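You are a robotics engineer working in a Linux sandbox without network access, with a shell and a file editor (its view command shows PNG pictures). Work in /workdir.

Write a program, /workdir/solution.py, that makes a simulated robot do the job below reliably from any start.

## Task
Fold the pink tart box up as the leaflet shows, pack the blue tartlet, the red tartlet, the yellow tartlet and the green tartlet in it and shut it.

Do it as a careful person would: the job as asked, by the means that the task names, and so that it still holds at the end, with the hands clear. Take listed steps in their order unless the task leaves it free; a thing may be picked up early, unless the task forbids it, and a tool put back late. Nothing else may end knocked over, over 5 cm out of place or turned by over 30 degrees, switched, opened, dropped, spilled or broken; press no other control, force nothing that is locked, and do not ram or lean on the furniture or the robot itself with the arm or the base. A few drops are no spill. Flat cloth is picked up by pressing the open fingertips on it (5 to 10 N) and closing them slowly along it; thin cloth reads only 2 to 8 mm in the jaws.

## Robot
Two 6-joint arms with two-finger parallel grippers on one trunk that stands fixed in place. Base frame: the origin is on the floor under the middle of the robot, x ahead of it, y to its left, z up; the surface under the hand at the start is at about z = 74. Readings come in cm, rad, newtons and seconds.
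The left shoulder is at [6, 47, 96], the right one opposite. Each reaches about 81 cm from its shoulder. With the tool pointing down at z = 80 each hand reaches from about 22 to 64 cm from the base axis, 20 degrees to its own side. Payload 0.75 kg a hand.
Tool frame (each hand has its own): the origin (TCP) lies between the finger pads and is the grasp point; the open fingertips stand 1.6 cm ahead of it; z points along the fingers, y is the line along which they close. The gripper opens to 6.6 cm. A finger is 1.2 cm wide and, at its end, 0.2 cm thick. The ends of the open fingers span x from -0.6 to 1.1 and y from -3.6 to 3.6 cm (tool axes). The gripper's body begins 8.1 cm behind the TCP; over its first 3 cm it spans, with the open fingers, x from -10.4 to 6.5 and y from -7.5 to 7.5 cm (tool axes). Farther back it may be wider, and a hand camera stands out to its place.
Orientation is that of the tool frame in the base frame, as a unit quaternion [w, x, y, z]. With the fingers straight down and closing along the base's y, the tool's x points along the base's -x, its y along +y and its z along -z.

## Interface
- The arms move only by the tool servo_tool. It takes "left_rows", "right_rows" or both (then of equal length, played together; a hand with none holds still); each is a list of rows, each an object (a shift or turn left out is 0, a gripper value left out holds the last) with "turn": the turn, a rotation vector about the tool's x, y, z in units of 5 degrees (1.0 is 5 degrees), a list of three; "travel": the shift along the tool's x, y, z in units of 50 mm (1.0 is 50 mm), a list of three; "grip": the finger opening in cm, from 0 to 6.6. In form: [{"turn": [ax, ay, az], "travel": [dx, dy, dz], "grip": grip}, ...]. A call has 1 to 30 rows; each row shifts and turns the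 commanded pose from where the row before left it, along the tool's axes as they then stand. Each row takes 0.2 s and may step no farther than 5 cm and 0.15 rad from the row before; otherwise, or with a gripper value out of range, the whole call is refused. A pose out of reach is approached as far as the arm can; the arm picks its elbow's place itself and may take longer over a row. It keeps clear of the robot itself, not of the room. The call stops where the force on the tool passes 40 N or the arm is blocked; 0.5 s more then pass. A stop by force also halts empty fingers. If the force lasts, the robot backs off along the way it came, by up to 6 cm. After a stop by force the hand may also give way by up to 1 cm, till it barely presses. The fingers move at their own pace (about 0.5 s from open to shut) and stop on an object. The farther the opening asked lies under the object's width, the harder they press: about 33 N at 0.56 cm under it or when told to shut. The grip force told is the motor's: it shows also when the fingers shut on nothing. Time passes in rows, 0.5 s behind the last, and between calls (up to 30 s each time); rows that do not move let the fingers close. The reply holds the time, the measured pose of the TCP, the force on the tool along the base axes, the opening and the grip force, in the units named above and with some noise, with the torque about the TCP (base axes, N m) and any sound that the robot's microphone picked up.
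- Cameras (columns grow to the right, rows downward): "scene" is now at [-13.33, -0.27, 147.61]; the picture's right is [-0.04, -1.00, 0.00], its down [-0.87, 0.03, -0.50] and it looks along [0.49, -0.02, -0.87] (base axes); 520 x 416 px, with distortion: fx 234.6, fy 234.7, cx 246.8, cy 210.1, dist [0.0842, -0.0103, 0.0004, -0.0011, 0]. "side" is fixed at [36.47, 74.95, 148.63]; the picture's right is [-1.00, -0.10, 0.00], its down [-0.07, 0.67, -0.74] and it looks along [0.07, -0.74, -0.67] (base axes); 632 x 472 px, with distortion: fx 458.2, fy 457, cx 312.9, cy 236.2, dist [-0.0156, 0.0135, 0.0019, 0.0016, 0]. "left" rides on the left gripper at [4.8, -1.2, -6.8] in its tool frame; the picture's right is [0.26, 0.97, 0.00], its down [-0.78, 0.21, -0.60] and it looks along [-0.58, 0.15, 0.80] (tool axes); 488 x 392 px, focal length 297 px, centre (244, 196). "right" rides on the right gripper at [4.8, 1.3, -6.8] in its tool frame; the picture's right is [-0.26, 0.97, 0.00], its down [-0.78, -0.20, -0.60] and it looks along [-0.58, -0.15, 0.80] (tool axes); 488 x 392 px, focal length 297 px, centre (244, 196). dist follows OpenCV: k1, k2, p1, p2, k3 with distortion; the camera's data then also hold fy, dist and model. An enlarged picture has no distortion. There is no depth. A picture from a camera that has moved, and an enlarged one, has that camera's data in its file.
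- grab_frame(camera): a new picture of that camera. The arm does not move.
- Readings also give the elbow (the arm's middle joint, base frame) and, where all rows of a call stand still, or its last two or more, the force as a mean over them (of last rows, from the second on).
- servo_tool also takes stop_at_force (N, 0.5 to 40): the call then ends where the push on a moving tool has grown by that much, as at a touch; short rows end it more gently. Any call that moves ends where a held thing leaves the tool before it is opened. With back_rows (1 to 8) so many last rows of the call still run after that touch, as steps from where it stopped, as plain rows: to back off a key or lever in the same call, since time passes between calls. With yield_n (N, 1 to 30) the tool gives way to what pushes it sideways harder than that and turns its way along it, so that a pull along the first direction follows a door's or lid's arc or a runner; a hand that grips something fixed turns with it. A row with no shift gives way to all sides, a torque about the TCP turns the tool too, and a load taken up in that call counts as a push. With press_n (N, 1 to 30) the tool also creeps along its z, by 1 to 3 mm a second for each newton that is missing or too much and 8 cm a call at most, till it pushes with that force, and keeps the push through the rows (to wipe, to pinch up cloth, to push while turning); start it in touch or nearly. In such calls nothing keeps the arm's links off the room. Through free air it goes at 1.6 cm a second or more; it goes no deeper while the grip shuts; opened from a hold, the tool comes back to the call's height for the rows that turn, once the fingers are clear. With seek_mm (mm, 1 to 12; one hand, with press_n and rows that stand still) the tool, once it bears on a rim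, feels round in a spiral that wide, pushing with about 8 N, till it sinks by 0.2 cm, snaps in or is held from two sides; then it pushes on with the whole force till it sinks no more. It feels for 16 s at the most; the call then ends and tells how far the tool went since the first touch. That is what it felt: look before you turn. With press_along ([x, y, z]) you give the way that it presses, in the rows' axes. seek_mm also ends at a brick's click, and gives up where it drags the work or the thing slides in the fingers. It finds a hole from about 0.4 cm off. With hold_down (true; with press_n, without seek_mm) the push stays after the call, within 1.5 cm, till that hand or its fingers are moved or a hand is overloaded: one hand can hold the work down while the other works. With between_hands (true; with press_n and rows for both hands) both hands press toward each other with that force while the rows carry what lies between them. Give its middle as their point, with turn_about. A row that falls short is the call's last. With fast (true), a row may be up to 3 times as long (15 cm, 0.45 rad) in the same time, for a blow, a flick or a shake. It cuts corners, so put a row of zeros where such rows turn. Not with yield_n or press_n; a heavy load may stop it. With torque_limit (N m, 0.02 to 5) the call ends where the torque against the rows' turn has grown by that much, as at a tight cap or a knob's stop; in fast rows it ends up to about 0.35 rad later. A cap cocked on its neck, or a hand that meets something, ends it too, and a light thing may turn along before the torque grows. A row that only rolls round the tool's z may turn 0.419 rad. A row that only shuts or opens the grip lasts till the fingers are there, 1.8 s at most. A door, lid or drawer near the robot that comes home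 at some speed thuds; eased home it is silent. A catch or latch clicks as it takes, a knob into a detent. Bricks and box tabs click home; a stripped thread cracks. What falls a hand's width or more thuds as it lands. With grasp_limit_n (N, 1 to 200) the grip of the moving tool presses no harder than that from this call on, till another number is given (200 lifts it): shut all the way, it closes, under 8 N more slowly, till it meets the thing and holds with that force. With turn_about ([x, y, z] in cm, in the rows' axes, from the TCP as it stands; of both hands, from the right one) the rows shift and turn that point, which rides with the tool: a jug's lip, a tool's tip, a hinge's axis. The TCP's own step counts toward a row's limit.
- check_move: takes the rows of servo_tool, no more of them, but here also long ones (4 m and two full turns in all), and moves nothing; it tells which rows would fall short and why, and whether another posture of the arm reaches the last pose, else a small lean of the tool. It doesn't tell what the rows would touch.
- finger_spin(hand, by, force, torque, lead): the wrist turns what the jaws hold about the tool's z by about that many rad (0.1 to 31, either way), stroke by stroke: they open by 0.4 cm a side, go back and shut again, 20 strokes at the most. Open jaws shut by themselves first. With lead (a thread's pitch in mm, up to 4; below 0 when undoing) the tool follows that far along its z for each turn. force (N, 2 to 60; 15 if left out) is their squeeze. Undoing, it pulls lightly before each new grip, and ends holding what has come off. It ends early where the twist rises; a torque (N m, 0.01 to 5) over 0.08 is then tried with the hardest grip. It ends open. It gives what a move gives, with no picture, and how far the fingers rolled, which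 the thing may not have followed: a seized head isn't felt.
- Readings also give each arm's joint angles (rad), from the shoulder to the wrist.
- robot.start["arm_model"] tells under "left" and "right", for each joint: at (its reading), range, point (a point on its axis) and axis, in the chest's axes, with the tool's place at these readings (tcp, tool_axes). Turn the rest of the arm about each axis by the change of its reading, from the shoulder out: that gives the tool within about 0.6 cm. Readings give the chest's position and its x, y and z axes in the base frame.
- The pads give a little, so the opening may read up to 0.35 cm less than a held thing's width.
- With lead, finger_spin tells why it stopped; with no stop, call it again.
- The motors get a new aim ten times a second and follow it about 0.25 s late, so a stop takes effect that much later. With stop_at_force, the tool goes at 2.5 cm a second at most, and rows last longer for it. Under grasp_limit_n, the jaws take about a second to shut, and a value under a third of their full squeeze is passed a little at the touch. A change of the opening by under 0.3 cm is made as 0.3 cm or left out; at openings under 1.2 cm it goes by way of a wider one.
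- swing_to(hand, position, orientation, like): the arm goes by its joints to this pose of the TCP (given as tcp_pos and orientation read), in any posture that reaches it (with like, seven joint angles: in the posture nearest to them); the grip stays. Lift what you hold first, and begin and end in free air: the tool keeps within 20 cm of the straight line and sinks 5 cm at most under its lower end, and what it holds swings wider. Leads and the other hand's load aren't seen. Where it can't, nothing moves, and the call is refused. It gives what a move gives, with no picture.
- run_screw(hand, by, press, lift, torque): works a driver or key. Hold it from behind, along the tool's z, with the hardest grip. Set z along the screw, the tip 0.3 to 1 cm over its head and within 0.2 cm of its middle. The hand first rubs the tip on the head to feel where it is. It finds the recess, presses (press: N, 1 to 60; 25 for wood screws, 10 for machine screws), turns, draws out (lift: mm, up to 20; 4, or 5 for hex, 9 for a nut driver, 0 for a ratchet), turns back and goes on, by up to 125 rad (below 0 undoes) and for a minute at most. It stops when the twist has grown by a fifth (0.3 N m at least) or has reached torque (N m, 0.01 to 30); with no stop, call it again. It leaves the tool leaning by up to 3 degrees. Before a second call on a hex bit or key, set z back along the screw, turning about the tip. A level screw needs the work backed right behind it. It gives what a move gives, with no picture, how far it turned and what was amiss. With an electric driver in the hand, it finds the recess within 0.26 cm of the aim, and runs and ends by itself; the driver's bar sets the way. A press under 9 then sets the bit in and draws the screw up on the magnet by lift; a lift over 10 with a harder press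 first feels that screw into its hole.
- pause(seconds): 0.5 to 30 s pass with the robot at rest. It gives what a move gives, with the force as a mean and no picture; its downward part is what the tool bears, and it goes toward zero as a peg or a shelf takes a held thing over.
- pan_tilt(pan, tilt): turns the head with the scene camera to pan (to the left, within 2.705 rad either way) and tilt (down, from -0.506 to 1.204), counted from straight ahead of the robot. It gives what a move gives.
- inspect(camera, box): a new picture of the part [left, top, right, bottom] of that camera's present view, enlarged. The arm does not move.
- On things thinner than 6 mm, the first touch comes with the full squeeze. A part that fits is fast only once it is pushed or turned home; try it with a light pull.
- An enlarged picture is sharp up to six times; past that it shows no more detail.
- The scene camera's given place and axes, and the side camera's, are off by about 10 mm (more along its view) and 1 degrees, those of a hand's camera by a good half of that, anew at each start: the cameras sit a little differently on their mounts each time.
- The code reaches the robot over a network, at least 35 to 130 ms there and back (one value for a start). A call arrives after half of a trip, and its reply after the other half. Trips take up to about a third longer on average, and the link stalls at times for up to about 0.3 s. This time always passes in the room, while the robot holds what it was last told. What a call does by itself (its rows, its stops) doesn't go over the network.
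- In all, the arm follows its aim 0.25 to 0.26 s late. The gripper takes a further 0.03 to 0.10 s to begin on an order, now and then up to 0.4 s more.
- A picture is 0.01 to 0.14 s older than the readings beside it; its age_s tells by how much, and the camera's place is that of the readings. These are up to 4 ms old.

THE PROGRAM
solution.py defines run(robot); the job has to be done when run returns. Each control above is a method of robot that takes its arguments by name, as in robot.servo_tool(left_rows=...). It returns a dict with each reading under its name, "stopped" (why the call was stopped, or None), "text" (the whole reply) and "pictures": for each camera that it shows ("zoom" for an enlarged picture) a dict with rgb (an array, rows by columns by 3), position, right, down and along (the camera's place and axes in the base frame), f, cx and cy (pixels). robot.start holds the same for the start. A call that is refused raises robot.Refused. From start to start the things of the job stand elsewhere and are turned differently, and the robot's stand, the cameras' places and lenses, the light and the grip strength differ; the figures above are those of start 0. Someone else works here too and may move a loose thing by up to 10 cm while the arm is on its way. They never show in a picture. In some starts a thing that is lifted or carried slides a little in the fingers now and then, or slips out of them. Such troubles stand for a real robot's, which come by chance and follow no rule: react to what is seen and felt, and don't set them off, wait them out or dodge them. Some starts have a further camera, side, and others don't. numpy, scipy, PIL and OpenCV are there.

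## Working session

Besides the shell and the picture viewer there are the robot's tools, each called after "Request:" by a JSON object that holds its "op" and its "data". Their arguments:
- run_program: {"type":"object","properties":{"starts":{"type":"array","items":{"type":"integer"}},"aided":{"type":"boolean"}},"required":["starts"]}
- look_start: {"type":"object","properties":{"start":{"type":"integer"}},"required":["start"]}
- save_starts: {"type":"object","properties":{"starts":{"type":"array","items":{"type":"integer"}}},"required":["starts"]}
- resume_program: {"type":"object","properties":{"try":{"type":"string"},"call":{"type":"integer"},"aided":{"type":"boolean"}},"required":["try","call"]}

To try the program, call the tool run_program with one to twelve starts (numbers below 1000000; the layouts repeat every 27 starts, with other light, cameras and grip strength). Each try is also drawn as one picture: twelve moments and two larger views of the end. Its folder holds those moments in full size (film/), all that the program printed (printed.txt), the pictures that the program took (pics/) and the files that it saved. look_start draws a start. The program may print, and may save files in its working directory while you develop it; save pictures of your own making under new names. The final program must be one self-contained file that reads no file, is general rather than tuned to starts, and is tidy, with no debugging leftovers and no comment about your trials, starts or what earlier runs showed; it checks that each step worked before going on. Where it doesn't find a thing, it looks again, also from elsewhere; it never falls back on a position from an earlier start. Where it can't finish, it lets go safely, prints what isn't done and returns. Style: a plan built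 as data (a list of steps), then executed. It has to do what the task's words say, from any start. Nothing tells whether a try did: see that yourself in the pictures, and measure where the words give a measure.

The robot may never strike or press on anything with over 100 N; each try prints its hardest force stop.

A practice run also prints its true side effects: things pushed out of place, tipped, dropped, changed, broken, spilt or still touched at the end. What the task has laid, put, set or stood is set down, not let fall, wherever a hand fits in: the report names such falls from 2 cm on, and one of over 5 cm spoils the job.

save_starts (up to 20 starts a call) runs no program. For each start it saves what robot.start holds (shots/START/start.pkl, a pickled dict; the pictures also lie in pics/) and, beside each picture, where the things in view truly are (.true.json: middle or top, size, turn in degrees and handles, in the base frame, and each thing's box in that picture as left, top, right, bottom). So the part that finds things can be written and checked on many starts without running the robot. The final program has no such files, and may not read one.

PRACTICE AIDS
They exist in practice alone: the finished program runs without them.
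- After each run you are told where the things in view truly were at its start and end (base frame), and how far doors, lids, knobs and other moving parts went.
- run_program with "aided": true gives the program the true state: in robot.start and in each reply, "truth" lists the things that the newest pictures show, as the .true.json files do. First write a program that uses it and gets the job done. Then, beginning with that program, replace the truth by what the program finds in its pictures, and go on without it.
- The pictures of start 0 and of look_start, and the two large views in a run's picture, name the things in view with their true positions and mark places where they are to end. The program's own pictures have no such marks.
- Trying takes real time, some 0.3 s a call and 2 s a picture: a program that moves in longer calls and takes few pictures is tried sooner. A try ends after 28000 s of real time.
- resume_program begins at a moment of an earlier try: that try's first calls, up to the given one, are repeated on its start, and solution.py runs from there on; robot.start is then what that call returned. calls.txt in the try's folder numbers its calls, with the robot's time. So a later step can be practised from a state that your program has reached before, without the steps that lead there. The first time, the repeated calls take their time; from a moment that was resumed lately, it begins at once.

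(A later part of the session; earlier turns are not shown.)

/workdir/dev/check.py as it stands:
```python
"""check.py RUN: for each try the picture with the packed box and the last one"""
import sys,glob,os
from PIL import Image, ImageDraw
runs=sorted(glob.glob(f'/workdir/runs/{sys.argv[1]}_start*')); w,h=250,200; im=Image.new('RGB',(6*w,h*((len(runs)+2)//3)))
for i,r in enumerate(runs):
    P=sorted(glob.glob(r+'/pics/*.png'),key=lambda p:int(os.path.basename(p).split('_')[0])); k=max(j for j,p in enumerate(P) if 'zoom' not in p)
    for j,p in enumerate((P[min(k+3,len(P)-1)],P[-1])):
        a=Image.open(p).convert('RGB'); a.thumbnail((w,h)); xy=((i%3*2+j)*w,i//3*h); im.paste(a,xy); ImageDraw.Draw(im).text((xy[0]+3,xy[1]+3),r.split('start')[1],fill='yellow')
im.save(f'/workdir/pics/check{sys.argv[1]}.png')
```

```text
truly, parts that move: pink tart box left front ear turns from 90 (shut) to 0 (open) degrees: -0 at the start, -54.8 to 156.7 on the way, 89.6 at the end; pink tart box left side turns from 90 (shut) to 0 (open) degrees: -0 at the start, -0 to 153.7 on the way, 90 at the end; pink tart box front wall turns from 90 (shut) to 0 (open) degrees: -0 at the start, -0.2 to 90.6 on the way, 89.5 at the end; pink tart box left lid wing turns from 90 (shut) to 0 (open) degrees: 0 at the start, 0 to 163.6 on the way, 88.3 at the end; pink tart box wall top turns from 90 (shut) to 0 (open) degrees: -0 at the start, -2.2 to 94.2 on the way, 92.7 at the end; pink tart box inner wall turns from 90 (shut) to 0 (open) degrees: -0 at the start, -0 to 137.1 on the way, 86.6 at the end; pink tart box lid turns from 90 (shut) to 0 (open) degrees: 0 at the start, -0.4 to 94.5 on the way, 94.5 at the end; pink tart box left back ear turns from 90 (shut) to 0 (open) degrees: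 0 at the start, -54.7 to 155.2 on the way, 90 at the end
The box is folded, packed and shut.

start 1049: the program ran to its end; ended at 1340 s after 615 calls; force stops 0; side effects: none; picture: runs/073_start1049/film.png
truly, at the start (base frame, cm): pink tart box middle [47.2, -3.0, 74.1], turned 21.0 degrees; blue tartlet middle [56.4, 22.4, 75.4], turned 117.0 degrees; pink tart box inside top [47.1, -2.8, 74.3], turned 21.0 degrees; red tartlet middle [58.9, 39.8, 75.4], turned 66.0 degrees; yellow tartlet middle [40.6, -24.2, 75.4], turned -99.0 degrees; green tartlet middle [30.7, -18.7, 75.4], turned 159.0 degrees; pink tart box left side middle [36.9, -6.9, 74.1], turned to -0.0 degrees (shut 90.0, open 0.0); pink tart box left front ear middle [40.7, -16.9, 74.1], turned to -0.0 degrees (shut 90.0, open 0.0); pink tart box left lid wing middle [30.2, 14.0, 74.1], turned to 0.0 degrees (shut 90.0, open 0.0); pink tart box left back ear middle [33.1, 3.2, 74.1], turned to 0.0 degrees (shut 90.0, open 0.0); pink tart box lid middle [39.6, 17.2, 74.1], turned to 0.0 degrees (shut 90.0, open 0.0); pink tart box front wall middle [51.1, -13.3, 74.1], turned to -0.0 degrees (shut 90.0, open 0.0); pink tart box back wall middle [43.3, 7.3, 74.1], turned to -0.0 degrees (shut 90.0, open 0.0); pink tart box wall top middle [52.2, -16.3, 74.1], turned to -0.0 degrees (shut 90.0, open 0.0); pink tart box lid flap middle [36.0, 26.5, 74.1], turned to 0.0 degrees (shut 90.0, open 0.0); pink tart box inner wall middle [53.3, -19.2, 74.1], turned to -0.0 degrees (shut 90.0, open 0.0)
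truly, at the end (base frame, cm): pink tart box middle [39.7, -3.1, 74.1], turned -3.0 degrees; blue tartlet middle [36.7, -4.9, 75.7], turned 113.0 degrees; pink tart box inside top [39.7, -2.9, 74.3], turned -3.0 degrees; red tartlet middle [42.7, -5.0, 75.7], turned 28.0 degrees; yellow tartlet middle [36.9, 1.7, 75.7], turned -4.0 degrees; pink tart box wall top middle [39.2, -10.9, 79.8], turned to 93.1 degrees (shut 90.0, open 0.0); pink tart box left front ear middle [34.0, -10.6, 77.0], turned to 89.6 degrees (shut 90.0, open 0.0); pink tart box front wall middle [39.2, -11.3, 77.0], turned to 89.5 degrees (shut 90.0, open 0.0); pink tart box inner wall middle [39.3, -10.6, 77.0], turned to 86.2 degrees (shut 90.0, open 0.0); pink tart box lid flap middle [39.3, -10.1, 76.8], turned to 85.3 degrees (shut 90.0, open 0.0); pink tart box right front ear middle [44.4, -11.2, 77.0], turned to 89.6 degrees (shut 90.0, open 0.0); pink tart box left back ear middle [35.0, 5.0, 77.0], turned to 89.7 degrees (shut 90.0, open 0.0); pink tart box back wall middle [40.2, 5.1, 77.0], turned to 88.0 degrees (shut 90.0, open 0.0); pink tart box lid middle [39.8, -2.4, 79.5], turned to 94.5 degrees (shut 90.0, open 0.0); pink tart box left side middle [31.6, -2.6, 77.0], turned to 89.7 degrees (shut 90.0, open 0.0)
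truly, parts that move: pink tart box left side turns from 90 (shut) to 0 (open) degrees: -0 at the start, -0 to 150.7 on the way, 89.7 at the end; pink tart box left front ear turns from 90 (shut) to 0 (open) degrees: -0 at the start, -43.6 to 153.6 on the way, 89.6 at the end; pink tart box left lid wing turns from 90 (shut) to 0 (open) degrees: 0 at the start, 0 to 158.9 on the way, 89.2 at the end; pink tart box left back ear turns from 90 (shut) to 0 (open) degrees: 0 at the start, -43.5 to 155.2 on the way, 89.7 at the end; pink tart box lid turns from 90 (shut) to 0 (open) degrees: 0 at the start, -0.3 to 94.5 on the way, 94.5 at the end; pink tart box front wall turns from 90 (shut) to 0 (open) degrees: -0 at the start, -0.2 to 90.6 on the way, 89.5 at the end; pink tart box back wall turns from 90 (shut) to 0 (open) degrees: -0 at the start, -0.2 to 90.5 on the way, 88 at the end; pink tart box wall top turns from 90 (shut) to 0 (open) degrees: -0 at the start, -0 to 94.4 on the way, 93.1 at the end
The box is folded, packed and shut.

start 1050: the program ran to its end; ended at 1254 s after 566 calls; force stops 0; side effects: none; picture: runs/073_start1050/film.png
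truly, at the start (base frame, cm): pink tart box middle [41.1, -7.4, 74.1], turned -7.0 degrees; blue tartlet middle [54.7, 37.8, 75.4], turned -136.0 degrees; pink tart box inside top [41.1, -7.3, 74.3], turned -7.0 degrees; red tartlet middle [31.7, 29.9, 75.4], turned -167.0 degrees; yellow tartlet middle [38.2, -37.0, 75.4], turned 125.0 degrees; green tartlet middle [56.9, -28.4, 75.4], turned -146.0 degrees; pink tart box left back ear middle [31.6, 4.7, 74.1], turned to 0.0 degrees (shut 90.0, open 0.0); pink tart box left lid wing middle [34.1, 15.5, 74.1], turned to 0.0 degrees (shut 90.0, open 0.0); pink tart box back wall middle [42.5, 3.5, 74.1], turned to -0.0 degrees (shut 90.0, open 0.0); pink tart box lid middle [43.9, 13.9, 74.1], turned to 0.0 degrees (shut 90.0, open 0.0); pink tart box left side middle [30.2, -6.0, 74.1], turned to -0.0 degrees (shut 90.0, open 0.0); pink tart box lid flap middle [45.2, 23.9, 74.1], turned to 0.0 degrees (shut 90.0, open 0.0); pink tart box wall top middle [39.2, -21.5, 74.1], turned to -0.0 degrees (shut 90.0, open 0.0); pink tart box inner wall middle [38.8, -24.6, 74.1], turned to -0.0 degrees (shut 90.0, open 0.0); pink tart box right lid wing middle [53.8, 13.0, 74.1], turned to 0.0 degrees (shut 90.0, open 0.0); pink tart box front wall middle [39.7, -18.4, 74.1], turned to -0.0 degrees (shut 90.0, open 0.0)
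truly, at the end (base frame, cm): pink tart box middle [40.4, -3.8, 74.1], turned 6.0 degrees; blue tartlet middle [43.6, -5.6, 75.7], turned -179.0 degrees; pink tart box inside top [40.4, -3.6, 74.3], turned 6.0 degrees; red tartlet middle [37.6, -5.8, 75.7], turned 177.0 degrees; yellow tartlet middle [43.0, 0.6, 75.7], turned 131.0 degrees; green tartlet middle [36.6, 0.3, 75.7], turned -31.0 degrees; pink tart box left front ear middle [36.1, -12.2, 77.0], turned to 89.6 degrees (shut 90.0, open 0.0); pink tart box wall top middle [41.3, -11.6, 79.8], turned to 93.9 degrees (shut 90.0, open 0.0); pink tart box front wall middle [41.4, -11.9, 77.0], turned to 89.5 degrees (shut 90.0, open 0.0); pink tart box inner wall middle [41.3, -11.2, 77.0], turned to 85.4 degrees (shut 90.0, open 0.0); pink tart box lid flap middle [41.2, -10.8, 76.9], turned to 85.8 degrees (shut 90.0, open 0.0); pink tart box right front ear middle [46.5, -11.0, 77.0], turned to 89.6 degrees (shut 90.0, open 0.0); pink tart box left side middle [32.3, -4.7, 77.0], turned to 90.0 degrees (shut 90.0, open 0.0); pink tart box left lid wing middle [32.7, -4.2, 77.4], turned to 89.9 degrees (shut 90.0, open 0.0); pink tart box back wall middle [39.5, 4.4, 77.0], turned to 88.0 degrees (shut 90.0, open 0.0); pink tart box lid middle [40.4, -3.1, 79.6], turned to 94.0 degrees (shut 90.0, open 0.0)
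truly, parts that move: pink tart box left back ear turns from 90 (shut) to 0 (open) degrees: 0 at the start, -61.2 to 154.1 on the way, 90.1 at the end; pink tart box left lid wing turns from 90 (shut) to 0 (open) degrees: 0 at the start, 0 to 159 on the way, 89.9 at the end; pink tart box back wall turns from 90 (shut) to 0 (open) degrees: -0 at the start, -1.1 to 90.6 on the way, 88 at the end; pink tart box lid turns from 90 (shut) to 0 (open) degrees: 0 at the start, -0.4 to 94.5 on the way, 94 at the end; pink tart box left side turns from 90 (shut) to 0 (open) degrees: -0 at the start, -0 to 155.9 on the way, 90 at the end; pink tart box lid flap turns from 90 (shut) to 0 (open) degrees: 0 at the start, -34.4 to 131.2 on the way, 85.8 at the end; pink tart box wall top turns from 90 (shut) to 0 (open) degrees: -0 at the start, -3.1 to 94.8 on the way, 93.9 at the end; pink tart box inner wall turns from 90 (shut) to 0 (open) degrees: -0 at the start, -0 to 135.8 on the way, 85.4 at the end
The box is folded, packed and shut.

start 1051: the program ran to its end; ended at 1273 s after 574 calls; force stops 0; side effects: none; picture: runs/073_start1051/film.png
truly, at the start (base frame, cm): pink tart box middle [37.1, -6.0, 74.1], turned 5.0 degrees; blue tartlet middle [40.7, 36.2, 75.4], turned -72.0 degrees; pink tart box inside top [37.1, -5.8, 74.3], turned 5.0 degrees; red tartlet middle [49.4, 30.6, 75.4], turned 43.0 degrees; yellow tartlet middle [31.8, -40.3, 75.4], turned 9.0 degrees; green tartlet middle [42.1, -41.3, 75.4], turned -137.0 degrees; pink tart box front wall middle [38.0, -17.0, 74.1], turned to -0.0 degrees (shut 90.0, open 0.0); pink tart box wall top middle [38.3, -20.1, 74.1], turned to -0.0 degrees (shut 90.0, open 0.0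); pink tart box inner wall middle [38.6, -23.3, 74.1], turned to -0.0 degrees (shut 90.0, open 0.0); pink tart box right front ear middle [49.0, -15.7, 74.1], turned to -0.0 degrees (shut 90.0, open 0.0); pink tart box left front ear middle [27.1, -17.6, 74.1], turned to -0.0 degrees (shut 90.0, open 0.0); pink tart box right side middle [48.1, -5.0, 74.1], turned to -0.0 degrees (shut 90.0, open 0.0); pink tart box left side middle [26.1, -6.9, 74.1], turned to -0.0 degrees (shut 90.0, open 0.0); pink tart box back wall middle [36.1, 5.0, 74.1], turned to -0.0 degrees (shut 90.0, open 0.0); pink tart box left back ear middle [25.2, 3.8, 74.1], turned to 0.0 degrees (shut 90.0, open 0.0); pink tart box left lid wing middle [25.3, 15.0, 74.1], turned to 0.0 degrees (shut 90.0, open 0.0)
truly, at the end (base frame, cm): pink tart box middle [39.6, -2.4, 74.1], turned 2.0 degrees; blue tartlet middle [37.0, -4.4, 75.7], turned -103.0 degrees; pink tart box inside top [39.6, -2.2, 74.3], turned 2.0 degrees; red tartlet middle [42.7, -3.9, 75.7], turned 9.0 degrees; yellow tartlet middle [36.5, 1.8, 75.7], turned 72.0 degrees; green tartlet middle [42.7, 2.4, 75.7], turned -131.0 degrees; pink tart box wall top middle [39.9, -10.2, 79.8], turned to 92.8 degrees (shut 90.0, open 0.0); pink tart box left front ear middle [34.7, -10.4, 77.0], turned to 89.6 degrees (shut 90.0, open 0.0); pink tart box front wall middle [39.9, -10.5, 77.0], turned to 89.5 degrees (shut 90.0, open 0.0); pink tart box inner wall middle [39.9, -9.8, 77.0], turned to 86.4 degrees (shut 90.0, open 0.0); pink tart box lid flap middle [39.9, -9.4, 77.3], turned to 87.3 degrees (shut 90.0, open 0.0); pink tart box right front ear middle [45.1, -10.0, 77.0], turned to 89.6 degrees (shut 90.0, open 0.0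); pink tart box left back ear middle [34.1, 5.2, 77.0], turned to 90.0 degrees (shut 90.0, open 0.0); pink tart box back wall middle [39.3, 5.9, 77.0], turned to 87.9 degrees (shut 90.0, open 0.0); pink tart box right back ear middle [44.5, 5.7, 77.0], turned to 89.9 degrees (shut 90.0, open 0.0); pink tart box left side middle [31.4, -2.7, 77.0], turned to 89.8 degrees (shut 90.0, open 0.0)
truly, parts that move: pink tart box front wall turns from 90 (shut) to 0 (open) degrees: -0 at the start, -0.1 to 90.6 on the way, 89.5 at the end; pink tart box wall top turns from 90 (shut) to 0 (open) degrees: -0 at the start, -0 to 94.1 on the way, 92.8 at the end; pink tart box inner wall turns from 90 (shut) to 0 (open) degrees: -0 at the start, -0 to 136.1 on the way, 86.4 at the end; pink tart box right front ear turns from 90 (shut) to 0 (open) degrees: -0 at the start, -62.8 to 157.4 on the way, 89.6 at the end; pink tart box left front ear turns from 90 (shut) to 0 (open) degrees: -0 at the start, -52.2 to 154.7 on the way, 89.6 at the end; pink tart box right side turns from 90 (shut) to 0 (open) degrees: -0 at the start, -0 to 156.2 on the way, 90.3 at the end; pink tart box left side turns from 90 (shut) to 0 (open) degrees: -0 at the start, -0 to 153 on the way, 89.8 at the end; pink tart box back wall turns from 90 (shut) to 0 (open) degrees: -0 at the start, -0.2 to 90.5 on the way, 87.9 at the end
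The box is folded, packed and shut.

start 1052: the program ran to its end; ended at 1323 s after 595 calls; force stops 0; side effects: none; picture: runs/073_start1052/film.png
truly, at the start (base frame, cm): pink tart box middle [39.4, 11.4, 74.1], turned 36.0 degrees; blue tartlet middle [31.2, 47.2, 75.4], turned 12.0 degrees; pink tart box inside top [39.3, 11.6, 74.3], turned 36.0 degrees; red tartlet middle [58.6, 40.0, 75.4], turned -155.0 degrees; yellow tartlet middle [52.4, -21.8, 75.4], turned 158.0 degrees; green tartlet middle [43.4, -23.7, 75.4], turned -108.0 degrees; pink tart box left front ear middle [36.8, -3.7, 74.1], turned to -0.0 degrees (shut 90.0, open 0.0); pink tart box right back ear middle [42.0, 26.6, 74.1], turned to 0.0 degrees (shut 90.0, open 0.0); pink tart box left side middle [30.5, 5.0, 74.1], turned to -0.0 degrees (shut 90.0, open 0.0); pink tart box wall top middle [47.7, -0.1, 74.1], turned to -0.0 degrees (shut 90.0, open 0.0); pink tart box front wall middle [45.8, 2.5, 74.1], turned to -0.0 degrees (shut 90.0, open 0.0); pink tart box inner wall middle [49.6, -2.6, 74.1], turned to -0.0 degrees (shut 90.0, open 0.0); pink tart box right lid wing middle [34.6, 35.0, 74.1], turned to 0.0 degrees (shut 90.0, open 0.0); pink tart box back wall middle [32.9, 20.4, 74.1], turned to -0.0 degrees (shut 90.0, open 0.0); pink tart box right side middle [48.3, 17.9, 74.1], turned to -0.0 degrees (shut 90.0, open 0.0); pink tart box lid middle [26.7, 28.9, 74.1], turned to -0.0 degrees (shut 90.0, open 0.0)
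truly, at the end (base frame, cm): pink tart box middle [40.0, -4.1, 74.1], turned 3.0 degrees; blue tartlet middle [43.3, -6.0, 75.7], turned -102.0 degrees; pink tart box inside top [40.0, -3.9, 74.3], turned 3.0 degrees; red tartlet middle [36.7, -6.3, 75.7], turned -165.0 degrees; yellow tartlet middle [43.1, 0.6, 75.7], turned -177.0 degrees; green tartlet middle [36.4, 0.0, 75.7], turned -1.0 degrees; pink tart box wall top middle [40.5, -11.9, 79.8], turned to 92.9 degrees (shut 90.0, open 0.0); pink tart box left front ear middle [35.3, -12.2, 77.0], turned to 89.6 degrees (shut 90.0, open 0.0); pink tart box front wall middle [40.5, -12.2, 77.0], turned to 89.5 degrees (shut 90.0, open 0.0); pink tart box inner wall middle [40.5, -11.5, 77.0], turned to 86.4 degrees (shut 90.0, open 0.0); pink tart box lid flap middle [40.4, -11.1, 77.0], turned to 86.0 degrees (shut 90.0, open 0.0); pink tart box left side middle [31.9, -4.5, 77.0], turned to 89.8 degrees (shut 90.0, open 0.0); pink tart box back wall middle [39.6, 4.2, 77.0], turned to 87.9 degrees (shut 90.0, open 0.0); pink tart box left back ear middle [34.4, 3.4, 77.0], turned to 90.0 degrees (shut 90.0, open 0.0); pink tart box left lid wing middle [32.2, -4.1, 77.4], turned to 88.2 degrees (shut 90.0, open 0.0); pink tart box lid middle [40.0, -3.4, 79.6], turned to 93.8 degrees (shut 90.0, open 0.0)
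truly, parts that move: pink tart box left front ear turns from 90 (shut) to 0 (open) degrees: -0 at the start, -64.8 to 159 on the way, 89.6 at the end; pink tart box right back ear turns from 90 (shut) to 0 (open) degrees: 0 at the start, -74.2 to 154.5 on the way, 89.9 at the end; pink tart box left side turns from 90 (shut) to 0 (open) degrees: -0 at the start, -0 to 156.8 on the way, 89.8 at the end; pink tart box wall top turns from 90 (shut) to 0 (open) degrees: -0 at the start, -2.2 to 94.4 on the way, 92.9 at the end; pink tart box front wall turns from 90 (shut) to 0 (open) degrees: -0 at the start, -0.1 to 90.5 on the way, 89.5 at the end; pink tart box inner wall turns from 90 (shut) to 0 (open) degrees: -0 at the start, -0 to 134.3 on the way, 86.4 at the end; pink tart box right lid wing turns from 90 (shut) to 0 (open) degrees: 0 at the start, -0.1 to 163.6 on the way, 96.4 at the end; pink tart box back wall turns from 90 (shut) to 0 (open) degrees: -0 at the start, -0.3 to 90.5 on the way, 87.9 at the end
The box is folded, packed and shut.

start 1053: the program ran to its end; ended at 1267 s after 597 calls; force stops 0; side effects: none; picture: runs/073_start1053/film.png
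truly, at the start (base frame, cm): pink tart box middle [41.4, -17.4, 74.1], turned -6.0 degrees; blue tartlet middle [41.5, 23.2, 75.4], turned -20.0 degrees; pink tart box inside top [41.4, -17.2, 74.3], turned -6.0 degrees; red tartlet middle [43.9, 36.4, 75.4], turned 59.0 degrees; yellow tartlet middle [28.6, -50.3, 75.4], turned -179.0 degrees; green tartlet middle [59.4, -36.7, 75.4], turned -41.0 degrees; pink tart box wall top middle [40.0, -31.5, 74.1], turned to -0.0 degrees (shut 90.0, open 0.0); pink tart box front wall middle [40.3, -28.4, 74.1], turned to -0.0 degrees (shut 90.0, open 0.0); pink tart box inner wall middle [39.7, -34.7, 74.1], turned to -0.0 degrees (shut 90.0, open 0.0); pink tart box left front ear middle [29.4, -27.0, 74.1], turned to -0.0 degrees (shut 90.0, open 0.0); pink tart box left side middle [30.4, -16.3, 74.1], turned to -0.0 degrees (shut 90.0, open 0.0); pink tart box right front ear middle [51.3, -29.2, 74.1], turned to -0.0 degrees (shut 90.0, open 0.0); pink tart box right side middle [52.4, -18.5, 74.1], turned to -0.0 degrees (shut 90.0, open 0.0); pink tart box left lid wing middle [33.7, 5.4, 74.1], turned to 0.0 degrees (shut 90.0, open 0.0); pink tart box left back ear middle [31.5, -5.6, 74.1], turned to 0.0 degrees (shut 90.0, open 0.0); pink tart box back wall middle [42.5, -6.4, 74.1], turned to -0.0 degrees (shut 90.0, open 0.0)
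truly, at the end (base frame, cm): pink tart box middle [40.5, -2.5, 74.1], turned 1.0 degrees; blue tartlet middle [43.5, -4.7, 75.7], turned -82.0 degrees; pink tart box inside top [40.5, -2.3, 74.3], turned 1.0 degrees; red tartlet middle [36.9, -4.4, 75.7], turned 56.0 degrees; yellow tartlet middle [37.3, 1.7, 75.7], turned -145.0 degrees; green tartlet middle [43.5, 1.6, 75.7], turned -8.0 degrees; pink tart box wall top middle [40.6, -10.3, 79.8], turned to 92.4 degrees (shut 90.0, open 0.0); pink tart box left front ear middle [35.4, -10.4, 77.0], turned to 89.6 degrees (shut 90.0, open 0.0); pink tart box front wall middle [40.6, -10.6, 77.0], turned to 89.5 degrees (shut 90.0, open 0.0); pink tart box inner wall middle [40.6, -9.9, 77.0], turned to 86.9 degrees (shut 90.0, open 0.0); pink tart box lid flap middle [40.6, -9.5, 76.8], turned to 85.5 degrees (shut 90.0, open 0.0); pink tart box right front ear middle [45.8, -10.2, 77.0], turned to 89.6 degrees (shut 90.0, open 0.0); pink tart box left back ear middle [35.2, 5.3, 77.0], turned to 90.1 degrees (shut 90.0, open 0.0); pink tart box back wall middle [40.4, 5.8, 77.0], turned to 88.0 degrees (shut 90.0, open 0.0); pink tart box right back ear middle [45.6, 5.4, 77.0], turned to 89.9 degrees (shut 90.0, open 0.0)
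truly, parts that move: pink tart box wall top turns from 90 (shut) to 0 (open) degrees: -0 at the start, -2.1 to 94.1 on the way, 92.4 at the end; pink tart box front wall turns from 90 (shut) to 0 (open) degrees: -0 at the start, -0.1 to 90.5 on the way, 89.5 at the end; pink tart box inner wall turns from 90 (shut) to 0 (open) degrees: -0 at the start, -0 to 134.8 on the way, 86.9 at the end; pink tart box left front ear turns from 90 (shut) to 0 (open) degrees: -0 at the start, -64.1 to 154.9 on the way, 89.6 at the end; pink tart box left side turns from 90 (shut) to 0 (open) degrees: -0 at the start, -0 to 156.6 on the way, 89.9 at the end; pink tart box right front ear turns from 90 (shut) to 0 (open) degrees: -0 at the start, -71.5 to 153.7 on the way, 89.6 at the end; pink tart box right side turns from 90 (shut) to 0 (open) degrees: -0 at the start, -0 to 158.9 on the way, 90 at the end; pink tart box left lid wing turns from 90 (shut) to 0 (open) degrees: 0 at the start, 0 to 163.3 on the way, 90.4 at the end
The box is folded, packed and shut.

start 1054: the program ran to its end; ended at 1325 s after 585 calls; force stops 0; side effects: none; picture: runs/073_start1054/film.png
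truly, at the start (base frame, cm): pink tart box middle [40.1, -1.3, 74.1], turned -14.0 degrees; blue tartlet middle [33.8, 50.8, 75.4], turned -109.0 degrees; pink tart box inside top [40.1, -1.1, 74.3], turned -14.0 degrees; red tartlet middle [49.9, 40.7, 75.4], turned -149.0 degrees; yellow tartlet middle [58.0, -27.2, 75.4], turned -144.0 degrees; green tartlet middle [35.5, -32.6, 75.4], turned -6.0 degrees; pink tart box wall top middle [36.7, -15.1, 74.1], turned to -0.0 degrees (shut 90.0, open 0.0); pink tart box front wall middle [37.4, -12.0, 74.1], turned to -0.0 degrees (shut 90.0, open 0.0); pink tart box inner wall middle [35.9, -18.2, 74.1], turned to -0.0 degrees (shut 90.0, open 0.0); pink tart box left front ear middle [26.8, -9.1, 74.1], turned to -0.0 degrees (shut 90.0, open 0.0); pink tart box right front ear middle [48.2, -14.4, 74.1], turned to -0.0 degrees (shut 90.0, open 0.0); pink tart box left side middle [29.4, 1.3, 74.1], turned to -0.0 degrees (shut 90.0, open 0.0); pink tart box left back ear middle [32.0, 11.8, 74.1], turned to 0.0 degrees (shut 90.0, open 0.0); pink tart box left lid wing middle [35.7, 22.3, 74.1], turned to 0.0 degrees (shut 90.0, open 0.0); pink tart box right side middle [50.8, -4.0, 74.1], turned to -0.0 degrees (shut 90.0, open 0.0); pink tart box back wall middle [42.7, 9.4, 74.1], turned to -0.0 degrees (shut 90.0, open 0.0)
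truly, at the end (base frame, cm): pink tart box middle [39.8, -2.1, 74.1], turned -2.0 degrees; blue tartlet middle [36.7, -4.2, 75.7], turned 164.0 degrees; pink tart box inside top [39.8, -2.0, 74.3], turned -2.0 degrees; red tartlet middle [42.9, -4.3, 75.7], turned 155.0 degrees; yellow tartlet middle [36.7, 2.2, 75.7], turned -37.0 degrees; green tartlet middle [43.0, 2.2, 75.7], turned -19.0 degrees; pink tart box wall top middle [39.5, -10.0, 79.8], turned to 92.8 degrees (shut 90.0, open 0.0); pink tart box left front ear middle [34.3, -9.8, 77.0], turned to 89.6 degrees (shut 90.0, open 0.0); pink tart box front wall middle [39.5, -10.3, 77.0], turned to 89.5 degrees (shut 90.0, open 0.0); pink tart box inner wall middle [39.5, -9.6, 77.0], turned to 86.5 degrees (shut 90.0, open 0.0); pink tart box lid flap middle [39.5, -9.2, 76.8], turned to 85.4 degrees (shut 90.0, open 0.0); pink tart box right front ear middle [44.7, -10.2, 77.0], turned to 89.6 degrees (shut 90.0, open 0.0); pink tart box left back ear middle [34.8, 5.8, 77.0], turned to 90.2 degrees (shut 90.0, open 0.0); pink tart box back wall middle [40.0, 6.1, 77.0], turned to 88.0 degrees (shut 90.0, open 0.0); pink tart box right back ear middle [45.2, 5.5, 77.0], turned to 89.9 degrees (shut 90.0, open 0.0)
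truly, parts that move: pink tart box wall top turns from 90 (shut) to 0 (open) degrees: -0 at the start, -0 to 94.1 on the way, 92.8 at the end; pink tart box front wall turns from 90 (shut) to 0 (open) degrees: -0 at the start, -0.2 to 90.5 on the way, 89.5 at the end; pink tart box inner wall turns from 90 (shut) to 0 (open) degrees: -0 at the start, -0 to 126.5 on the way, 86.5 at the end; pink tart box left front ear turns from 90 (shut) to 0 (open) degrees: -0 at the start, -63.4 to 156.1 on the way, 89.6 at the end; pink tart box right front ear turns from 90 (shut) to 0 (open) degrees: -0 at the start, -71.7 to 155.5 on the way, 89.6 at the end; pink tart box left side turns from 90 (shut) to 0 (open) degrees: -0 at the start, -0 to 156.3 on the way, 89.7 at the end; pink tart box left back ear turns from 90 (shut) to 0 (open) degrees: 0 at the start, -63.3 to 152.3 on the way, 90.2 at the end; pink tart box left lid wing turns from 90 (shut) to 0 (open) degrees: 0 at the start, -0.1 to 155.3 on the way, 88.3 at the end
The box is folded, packed and shut.

start 1055: the program ran to its end; ended at 1262 s after 592 calls; force stops 0; side effects: none; picture: runs/073_start1055/film.png
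truly, at the start (base frame, cm): pink tart box middle [45.0, 8.9, 74.1], turned -35.0 degrees; blue tartlet middle [37.8, 38.3, 75.4], turned 127.0 degrees; pink tart box inside top [45.1, 9.1, 74.3], turned -35.0 degrees; red tartlet middle [56.2, 46.1, 75.4], turned -152.0 degrees; yellow tartlet middle [32.4, -28.7, 75.4], turned -178.0 degrees; green tartlet middle [47.2, -22.0, 75.4], turned -22.0 degrees; pink tart box inner wall middle [35.1, -5.3, 74.1], turned to -0.0 degrees (shut 90.0, open 0.0); pink tart box wall top middle [36.9, -2.7, 74.1], turned to -0.0 degrees (shut 90.0, open 0.0); pink tart box front wall middle [38.7, -0.1, 74.1], turned to -0.0 degrees (shut 90.0, open 0.0); pink tart box left lid wing middle [49.4, 32.5, 74.1], turned to 0.0 degrees (shut 90.0, open 0.0); pink tart box left front ear middle [29.9, 6.4, 74.1], turned to -0.0 degrees (shut 90.0, open 0.0); pink tart box right front ear middle [47.9, -6.2, 74.1], turned to -0.0 degrees (shut 90.0, open 0.0); pink tart box left back ear middle [42.2, 24.0, 74.1], turned to 0.0 degrees (shut 90.0, open 0.0); pink tart box lid middle [57.4, 26.6, 74.1], turned to 0.0 degrees (shut 90.0, open 0.0); pink tart box lid flap middle [63.1, 34.8, 74.1], turned to 0.0 degrees (shut 90.0, open 0.0); pink tart box back wall middle [51.3, 18.0, 74.1], turned to -0.0 degrees (shut 90.0, open 0.0)
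truly, at the end (base frame, cm): pink tart box middle [39.5, -4.0, 74.1], turned 3.0 degrees; blue tartlet middle [42.9, -5.3, 75.7], turned 38.0 degrees; pink tart box inside top [39.5, -3.8, 74.3], turned 3.0 degrees; red tartlet middle [36.7, -5.8, 75.7], turned -171.0 degrees; yellow tartlet middle [42.7, 1.2, 75.7], turned -158.0 degrees; green tartlet middle [36.1, 0.5, 75.7], turned 86.0 degrees; pink tart box wall top middle [40.0, -11.8, 79.8], turned to 92.8 degrees (shut 90.0, open 0.0); pink tart box left front ear middle [34.8, -12.1, 77.0], turned to 89.6 degrees (shut 90.0, open 0.0); pink tart box front wall middle [40.0, -12.1, 77.0], turned to 89.5 degrees (shut 90.0, open 0.0); pink tart box inner wall middle [40.0, -11.4, 77.0], turned to 86.5 degrees (shut 90.0, open 0.0); pink tart box lid flap middle [39.9, -11.0, 76.9], turned to 85.6 degrees (shut 90.0, open 0.0); pink tart box left side middle [31.4, -4.4, 77.0], turned to 90.6 degrees (shut 90.0, open 0.0); pink tart box left lid wing middle [31.8, -4.0, 77.3], turned to 89.0 degrees (shut 90.0, open 0.0); pink tart box back wall middle [39.1, 4.3, 77.0], turned to 87.9 degrees (shut 90.0, open 0.0); pink tart box left back ear middle [33.9, 3.5, 77.0], turned to 90.1 degrees (shut 90.0, open 0.0); pink tart box lid middle [39.5, -3.3, 79.6], turned to 94.2 degrees (shut 90.0, open 0.0)
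truly, parts that move: pink tart box inner wall turns from 90 (shut) to 0 (open) degrees: -0 at the start, -0 to 138.7 on the way, 86.5 at the end; pink tart box wall top turns from 90 (shut) to 0 (open) degrees: -0 at the start, -2.5 to 94.1 on the way, 92.8 at the end; pink tart box front wall turns from 90 (shut) to 0 (open) degrees: -0 at the start, -0.1 to 90.5 on the way, 89.5 at the end; pink tart box left lid wing turns from 90 (shut) to 0 (open) degrees: 0 at the start, 0 to 159 on the way, 89 at the end; pink tart box left front ear turns from 90 (shut) to 0 (open) degrees: -0 at the start, -62.9 to 155.9 on the way, 89.6 at the end; pink tart box right front ear turns from 90 (shut) to 0 (open) degrees: -0 at the start, -72.8 to 156.7 on the way, 89.6 at the end; pink tart box left back ear turns from 90 (shut) to 0 (open) degrees: 0 at the start, -62.9 to 153.7 on the way, 90.1 at the end; pink tart box lid turns from 90 (shut) to 0 (open) degrees: 0 at the start, -0.4 to 94.2 on the way, 94.2 at the end
The box is folded, packed and shut.

start 1056: the program ran to its end; ended at 1324 s after 583 calls; force stops 0; side effects: none; picture: runs/073_start1056/film.png
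truly, at the start (base frame, cm): pink tart box middle [45.4, -3.6, 74.1], turned 6.0 degrees; blue tartlet middle [52.4, 38.6, 75.4], turned -179.0 degrees; pink tart box inside top [45.4, -3.4, 74.3], turned 6.0 degrees; red tartlet middle [63.2, 35.9, 75.4], turned 110.0 degrees; yellow tartlet middle [67.1, -30.8, 75.4], turned -153.0 degrees; green tartlet middle [35.6, -34.9, 75.4], turned 57.0 degrees; pink tart box left front ear middle [35.7, -15.5, 74.1], turned to -0.0 degrees (shut 90.0, open 0.0); pink tart box left side middle [34.5, -4.8, 74.1], turned to -0.0 degrees (shut 90.0, open 0.0); pink tart box left lid wing middle [33.3, 17.1, 74.1], turned to 0.0 degrees (shut 90.0, open 0.0); pink tart box front wall middle [46.6, -14.5, 74.1], turned to -0.0 degrees (shut 90.0, open 0.0); pink tart box left back ear middle [33.4, 5.9, 74.1], turned to 0.0 degrees (shut 90.0, open 0.0); pink tart box wall top middle [47.0, -17.7, 74.1], turned to -0.0 degrees (shut 90.0, open 0.0); pink tart box inner wall middle [47.3, -20.8, 74.1], turned to -0.0 degrees (shut 90.0, open 0.0); pink tart box lid middle [43.1, 17.8, 74.1], turned to 0.0 degrees (shut 90.0, open 0.0); pink tart box back wall middle [44.3, 7.4, 74.1], turned to -0.0 degrees (shut 90.0, open 0.0); pink tart box lid flap middle [42.1, 27.8, 74.1], turned to 0.0 degrees (shut 90.0, open 0.0)
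truly, at the end (base frame, cm): pink tart box middle [39.3, -2.7, 74.1], turned -3.0 degrees; blue tartlet middle [36.2, -4.0, 75.7], turned 163.0 degrees; pink tart box inside top [39.3, -2.5, 74.3], turned -3.0 degrees; red tartlet middle [42.6, -4.4, 75.7], turned 66.0 degrees; yellow tartlet middle [42.4, 1.7, 75.7], turned -113.0 degrees; green tartlet middle [35.9, 2.4, 75.7], turned 125.0 degrees; pink tart box wall top middle [38.9, -10.5, 79.8], turned to 91.7 degrees (shut 90.0, open 0.0); pink tart box left front ear middle [33.7, -10.3, 77.0], turned to 89.6 degrees (shut 90.0, open 0.0); pink tart box front wall middle [38.9, -10.9, 77.0], turned to 89.5 degrees (shut 90.0, open 0.0); pink tart box inner wall middle [38.9, -10.1, 77.0], turned to 87.5 degrees (shut 90.0, open 0.0); pink tart box lid flap middle [38.9, -9.7, 77.2], turned to 86.7 degrees (shut 90.0, open 0.0); pink tart box right front ear middle [44.1, -10.8, 77.0], turned to 89.6 degrees (shut 90.0, open 0.0); pink tart box left back ear middle [34.4, 5.4, 77.0], turned to 89.9 degrees (shut 90.0, open 0.0); pink tart box back wall middle [39.6, 5.6, 77.0], turned to 87.9 degrees (shut 90.0, open 0.0); pink tart box right back ear middle [44.8, 4.9, 77.0], turned to 89.6 degrees (shut 90.0, open 0.0)
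truly, parts that move: pink tart box left front ear turns from 90 (shut) to 0 (open) degrees: -0 at the start, -64.8 to 154.1 on the way, 89.6 at the end; pink tart box left side turns from 90 (shut) to 0 (open) degrees: -0 at the start, -0 to 156.8 on the way, 89.7 at the end; pink tart box left lid wing turns from 90 (shut) to 0 (open) degrees: 0 at the start, 0 to 164.6 on the way, 89.5 at the end; pink tart box front wall turns from 90 (shut) to 0 (open) degrees: -0 at the start, -0.2 to 90.5 on the way, 89.5 at the end; pink tart box left back ear turns from 90 (shut) to 0 (open) degrees: 0 at the start, -64.7 to 158.1 on the way, 89.9 at the end; pink tart box wall top turns from 90 (shut) to 0 (open) degrees: -0 at the start, -0 to 93.3 on the way, 91.7 at the end; pink tart box inner wall turns from 90 (shut) to 0 (open) degrees: -0 at the start, -0 to 133.8 on the way, 87.5 at the end; pink tart box lid turns from 90 (shut) to 0 (open) degrees: 0 at the start, -0.3 to 94.2 on the way, 93.2 at the end
The box is folded, packed and shut.

start 1057: the program ran to its end; ended at 1230 s after 559 calls; force stops 0; side effects: none; picture: runs/073_start1057/film.png
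truly, at the start (base frame, cm): pink tart box middle [39.1, -6.8, 74.1], turned 12.0 degrees; blue tartlet middle [36.4, 34.4, 75.4], turned 40.0 degrees; pink tart box inside top [39.1, -6.7, 74.3], turned 12.0 degrees; red tartlet middle [64.5, 27.6, 75.4], turned 126.0 degrees; yellow tartlet middle [31.5, -34.9, 75.4], turned 177.0 degrees; green tartlet middle [60.1, -18.1, 75.4], turned -158.0 degrees; pink tart box left side middle [28.4, -9.2, 74.1], turned to -0.0 degrees (shut 90.0, open 0.0); pink tart box left front ear middle [30.7, -19.7, 74.1], turned to -0.0 degrees (shut 90.0, open 0.0); pink tart box front wall middle [41.5, -17.6, 74.1], turned to -0.0 degrees (shut 90.0, open 0.0); pink tart box wall top middle [42.2, -20.7, 74.1], turned to -0.0 degrees (shut 90.0, open 0.0); pink tart box left back ear middle [26.1, 1.3, 74.1], turned to 0.0 degrees (shut 90.0, open 0.0); pink tart box lid middle [34.5, 14.2, 74.1], turned to 0.0 degrees (shut 90.0, open 0.0); pink tart box inner wall middle [42.8, -23.8, 74.1], turned to -0.0 degrees (shut 90.0, open 0.0); pink tart box back wall middle [36.8, 3.9, 74.1], turned to -0.0 degrees (shut 90.0, open 0.0); pink tart box left lid wing middle [24.8, 12.4, 74.1], turned to 0.0 degrees (shut 90.0, open 0.0); pink tart box lid flap middle [32.4, 24.0, 74.1], turned to 0.0 degrees (shut 90.0, open 0.0)
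truly, at the end (base frame, cm): pink tart box middle [39.8, -4.8, 74.1], turned -2.0 degrees; pink tart box inside top [39.8, -4.6, 74.3], turned -2.0 degrees; red tartlet middle [42.9, -6.6, 75.7], turned 100.0 degrees; yellow tartlet middle [43.5, 0.0, 75.7], turned 165.0 degrees; green tartlet middle [36.7, -0.7, 75.7], turned -50.0 degrees; pink tart box wall top middle [39.6, -12.6, 79.8], turned to 93.5 degrees (shut 90.0, open 0.0); pink tart box left front ear middle [34.4, -12.4, 77.0], turned to 89.6 degrees (shut 90.0, open 0.0); pink tart box front wall middle [39.6, -12.9, 77.0], turned to 89.5 degrees (shut 90.0, open 0.0); pink tart box inner wall middle [39.6, -12.2, 77.0], turned to 85.8 degrees (shut 90.0, open 0.0); pink tart box lid flap middle [39.6, -11.8, 76.8], turned to 85.3 degrees (shut 90.0, open 0.0); pink tart box right front ear middle [44.8, -12.8, 77.0], turned to 89.6 degrees (shut 90.0, open 0.0); pink tart box left side middle [31.7, -4.5, 77.0], turned to 89.9 degrees (shut 90.0, open 0.0); pink tart box lid middle [39.9, -4.1, 79.5], turned to 94.5 degrees (shut 90.0, open 0.0); pink tart box left lid wing middle [32.1, -4.0, 77.3], turned to 89.0 degrees (shut 90.0, open 0.0); pink tart box left back ear middle [34.9, 3.2, 77.0], turned to 89.9 degrees (shut 90.0, open 0.0); pink tart box back wall middle [40.1, 3.5, 77.0], turned to 87.9 degrees (shut 90.0, open 0.0)
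truly, parts that move: pink tart box left side turns from 90 (shut) to 0 (open) degrees: -0 at the start, -0 to 154.3 on the way, 89.9 at the end; pink tart box left front ear turns from 90 (shut) to 0 (open) degrees: -0 at the start, -56.9 to 155.1 on the way, 89.6 at the end; pink tart box front wall turns from 90 (shut) to 0 (open) degrees: -0 at the start, -0.1 to 90.5 on the way, 89.5 at the end; pink tart box wall top turns from 90 (shut) to 0 (open) degrees: -0 at the start, -0 to 94.8 on the way, 93.5 at the end; pink tart box left back ear turns from 90 (shut) to 0 (open) degrees: 0 at the start, -56.8 to 155.6 on the way, 89.9 at the end; pink tart box lid turns from 90 (shut) to 0 (open) degrees: 0 at the start, -0.3 to 94.5 on the way, 94.5 at the end; pink tart box inner wall turns from 90 (shut) to 0 (open) degrees: -0 at the start, -0 to 135.5 on the way, 85.8 at the end; pink tart box back wall turns from 90 (shut) to 0 (open) degrees: -0 at the start, -0.4 to 90.5 on the way, 87.9 at the end
The box is folded, packed and shut.
```

```bash
cd /workdir && cmp solution.py keep/solution073.py && echo same && python3 dev/check.py 073; ls -la pics/check073.png
```

```text
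same
-rw-r--r-- 1 agent agent 1436555 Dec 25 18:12 pics/check073.png
```

View /workdir/pics/check073.png

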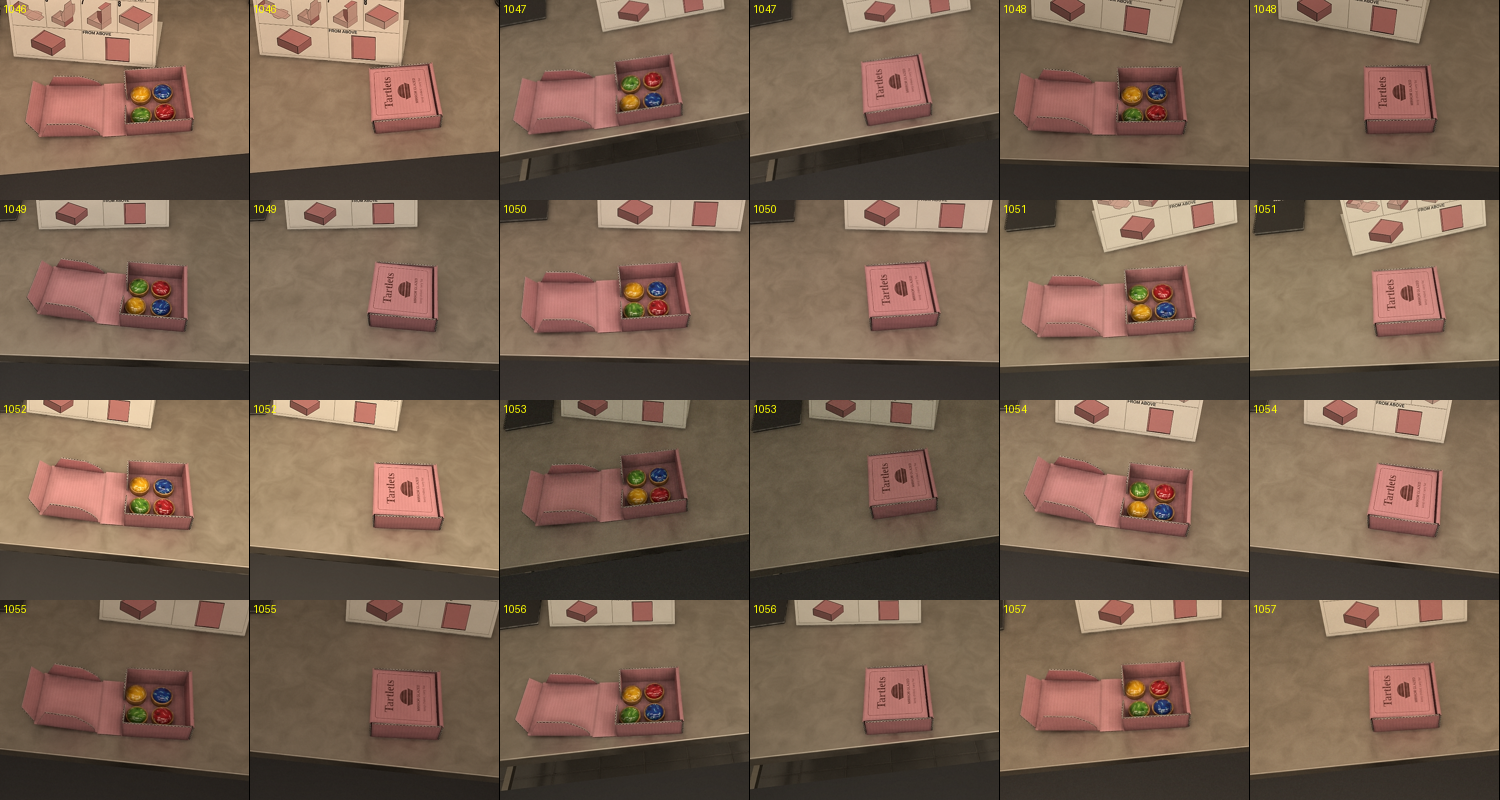

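```bash
cd /workdir && cat dev/check.py; ls; ls -d tries/* 2>/dev/null | tail -30; ls -d */073* 2>/dev/null | head -20
```

```text
"""check.py RUN: for each try the picture with the packed box and the last one"""
import sys,glob,os
from PIL import Image, ImageDraw
runs=sorted(glob.glob(f'/workdir/runs/{sys.argv[1]}_start*')); w,h=250,200; im=Image.new('RGB',(6*w,h*((len(runs)+2)//3)))
for i,r in enumerate(runs):
    P=sorted(glob.glob(r+'/pics/*.png'),key=lambda p:int(os.path.basename(p).split('_')[0])); k=max(j for j,p in enumerate(P) if 'zoom' not in p)
    for j,p in enumerate((P[min(k+3,len(P)-1)],P[-1])):
        a=Image.open(p).convert('RGB'); a.thumbnail((w,h)); xy=((i%3*2+j)*w,i//3*h); im.paste(a,xy); ImageDraw.Draw(im).text((xy[0]+3,xy[1]+3),r.split('start')[1],fill='yellow')
im.save(f'/workdir/pics/check{sys.argv[1]}.png')
__pycache__
dev
fin
keep
pics
runs
shots
snap
solution.py
start0
runs/073_start1046
runs/073_start1047
runs/073_start1048
runs/073_start1049
runs/073_start1050
runs/073_start1051
runs/073_start1052
runs/073_start1053
runs/073_start1054
runs/073_start1055
runs/073_start1056
runs/073_start1057
```

```bash
cd /workdir; ls runs/073_start1046; cat runs/073_start1046/printed.txt; wc -l runs/073_start1046/calls.txt; grep -n -i -E "stop|force" runs/073_start1046/calls.txt | head -20; head -5 runs/073_start1046/calls.txt
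```

```text
calls.txt
film
film.png
pics
printed.txt
solution.py
The box is folded, packed and shut.
740 runs/073_start1046/calls.txt
1 2.5 s servo_tool
2 5.9 s servo_tool
3 6.0 s inspect
4 6.7 s inspect
5 7.0 s inspect
```

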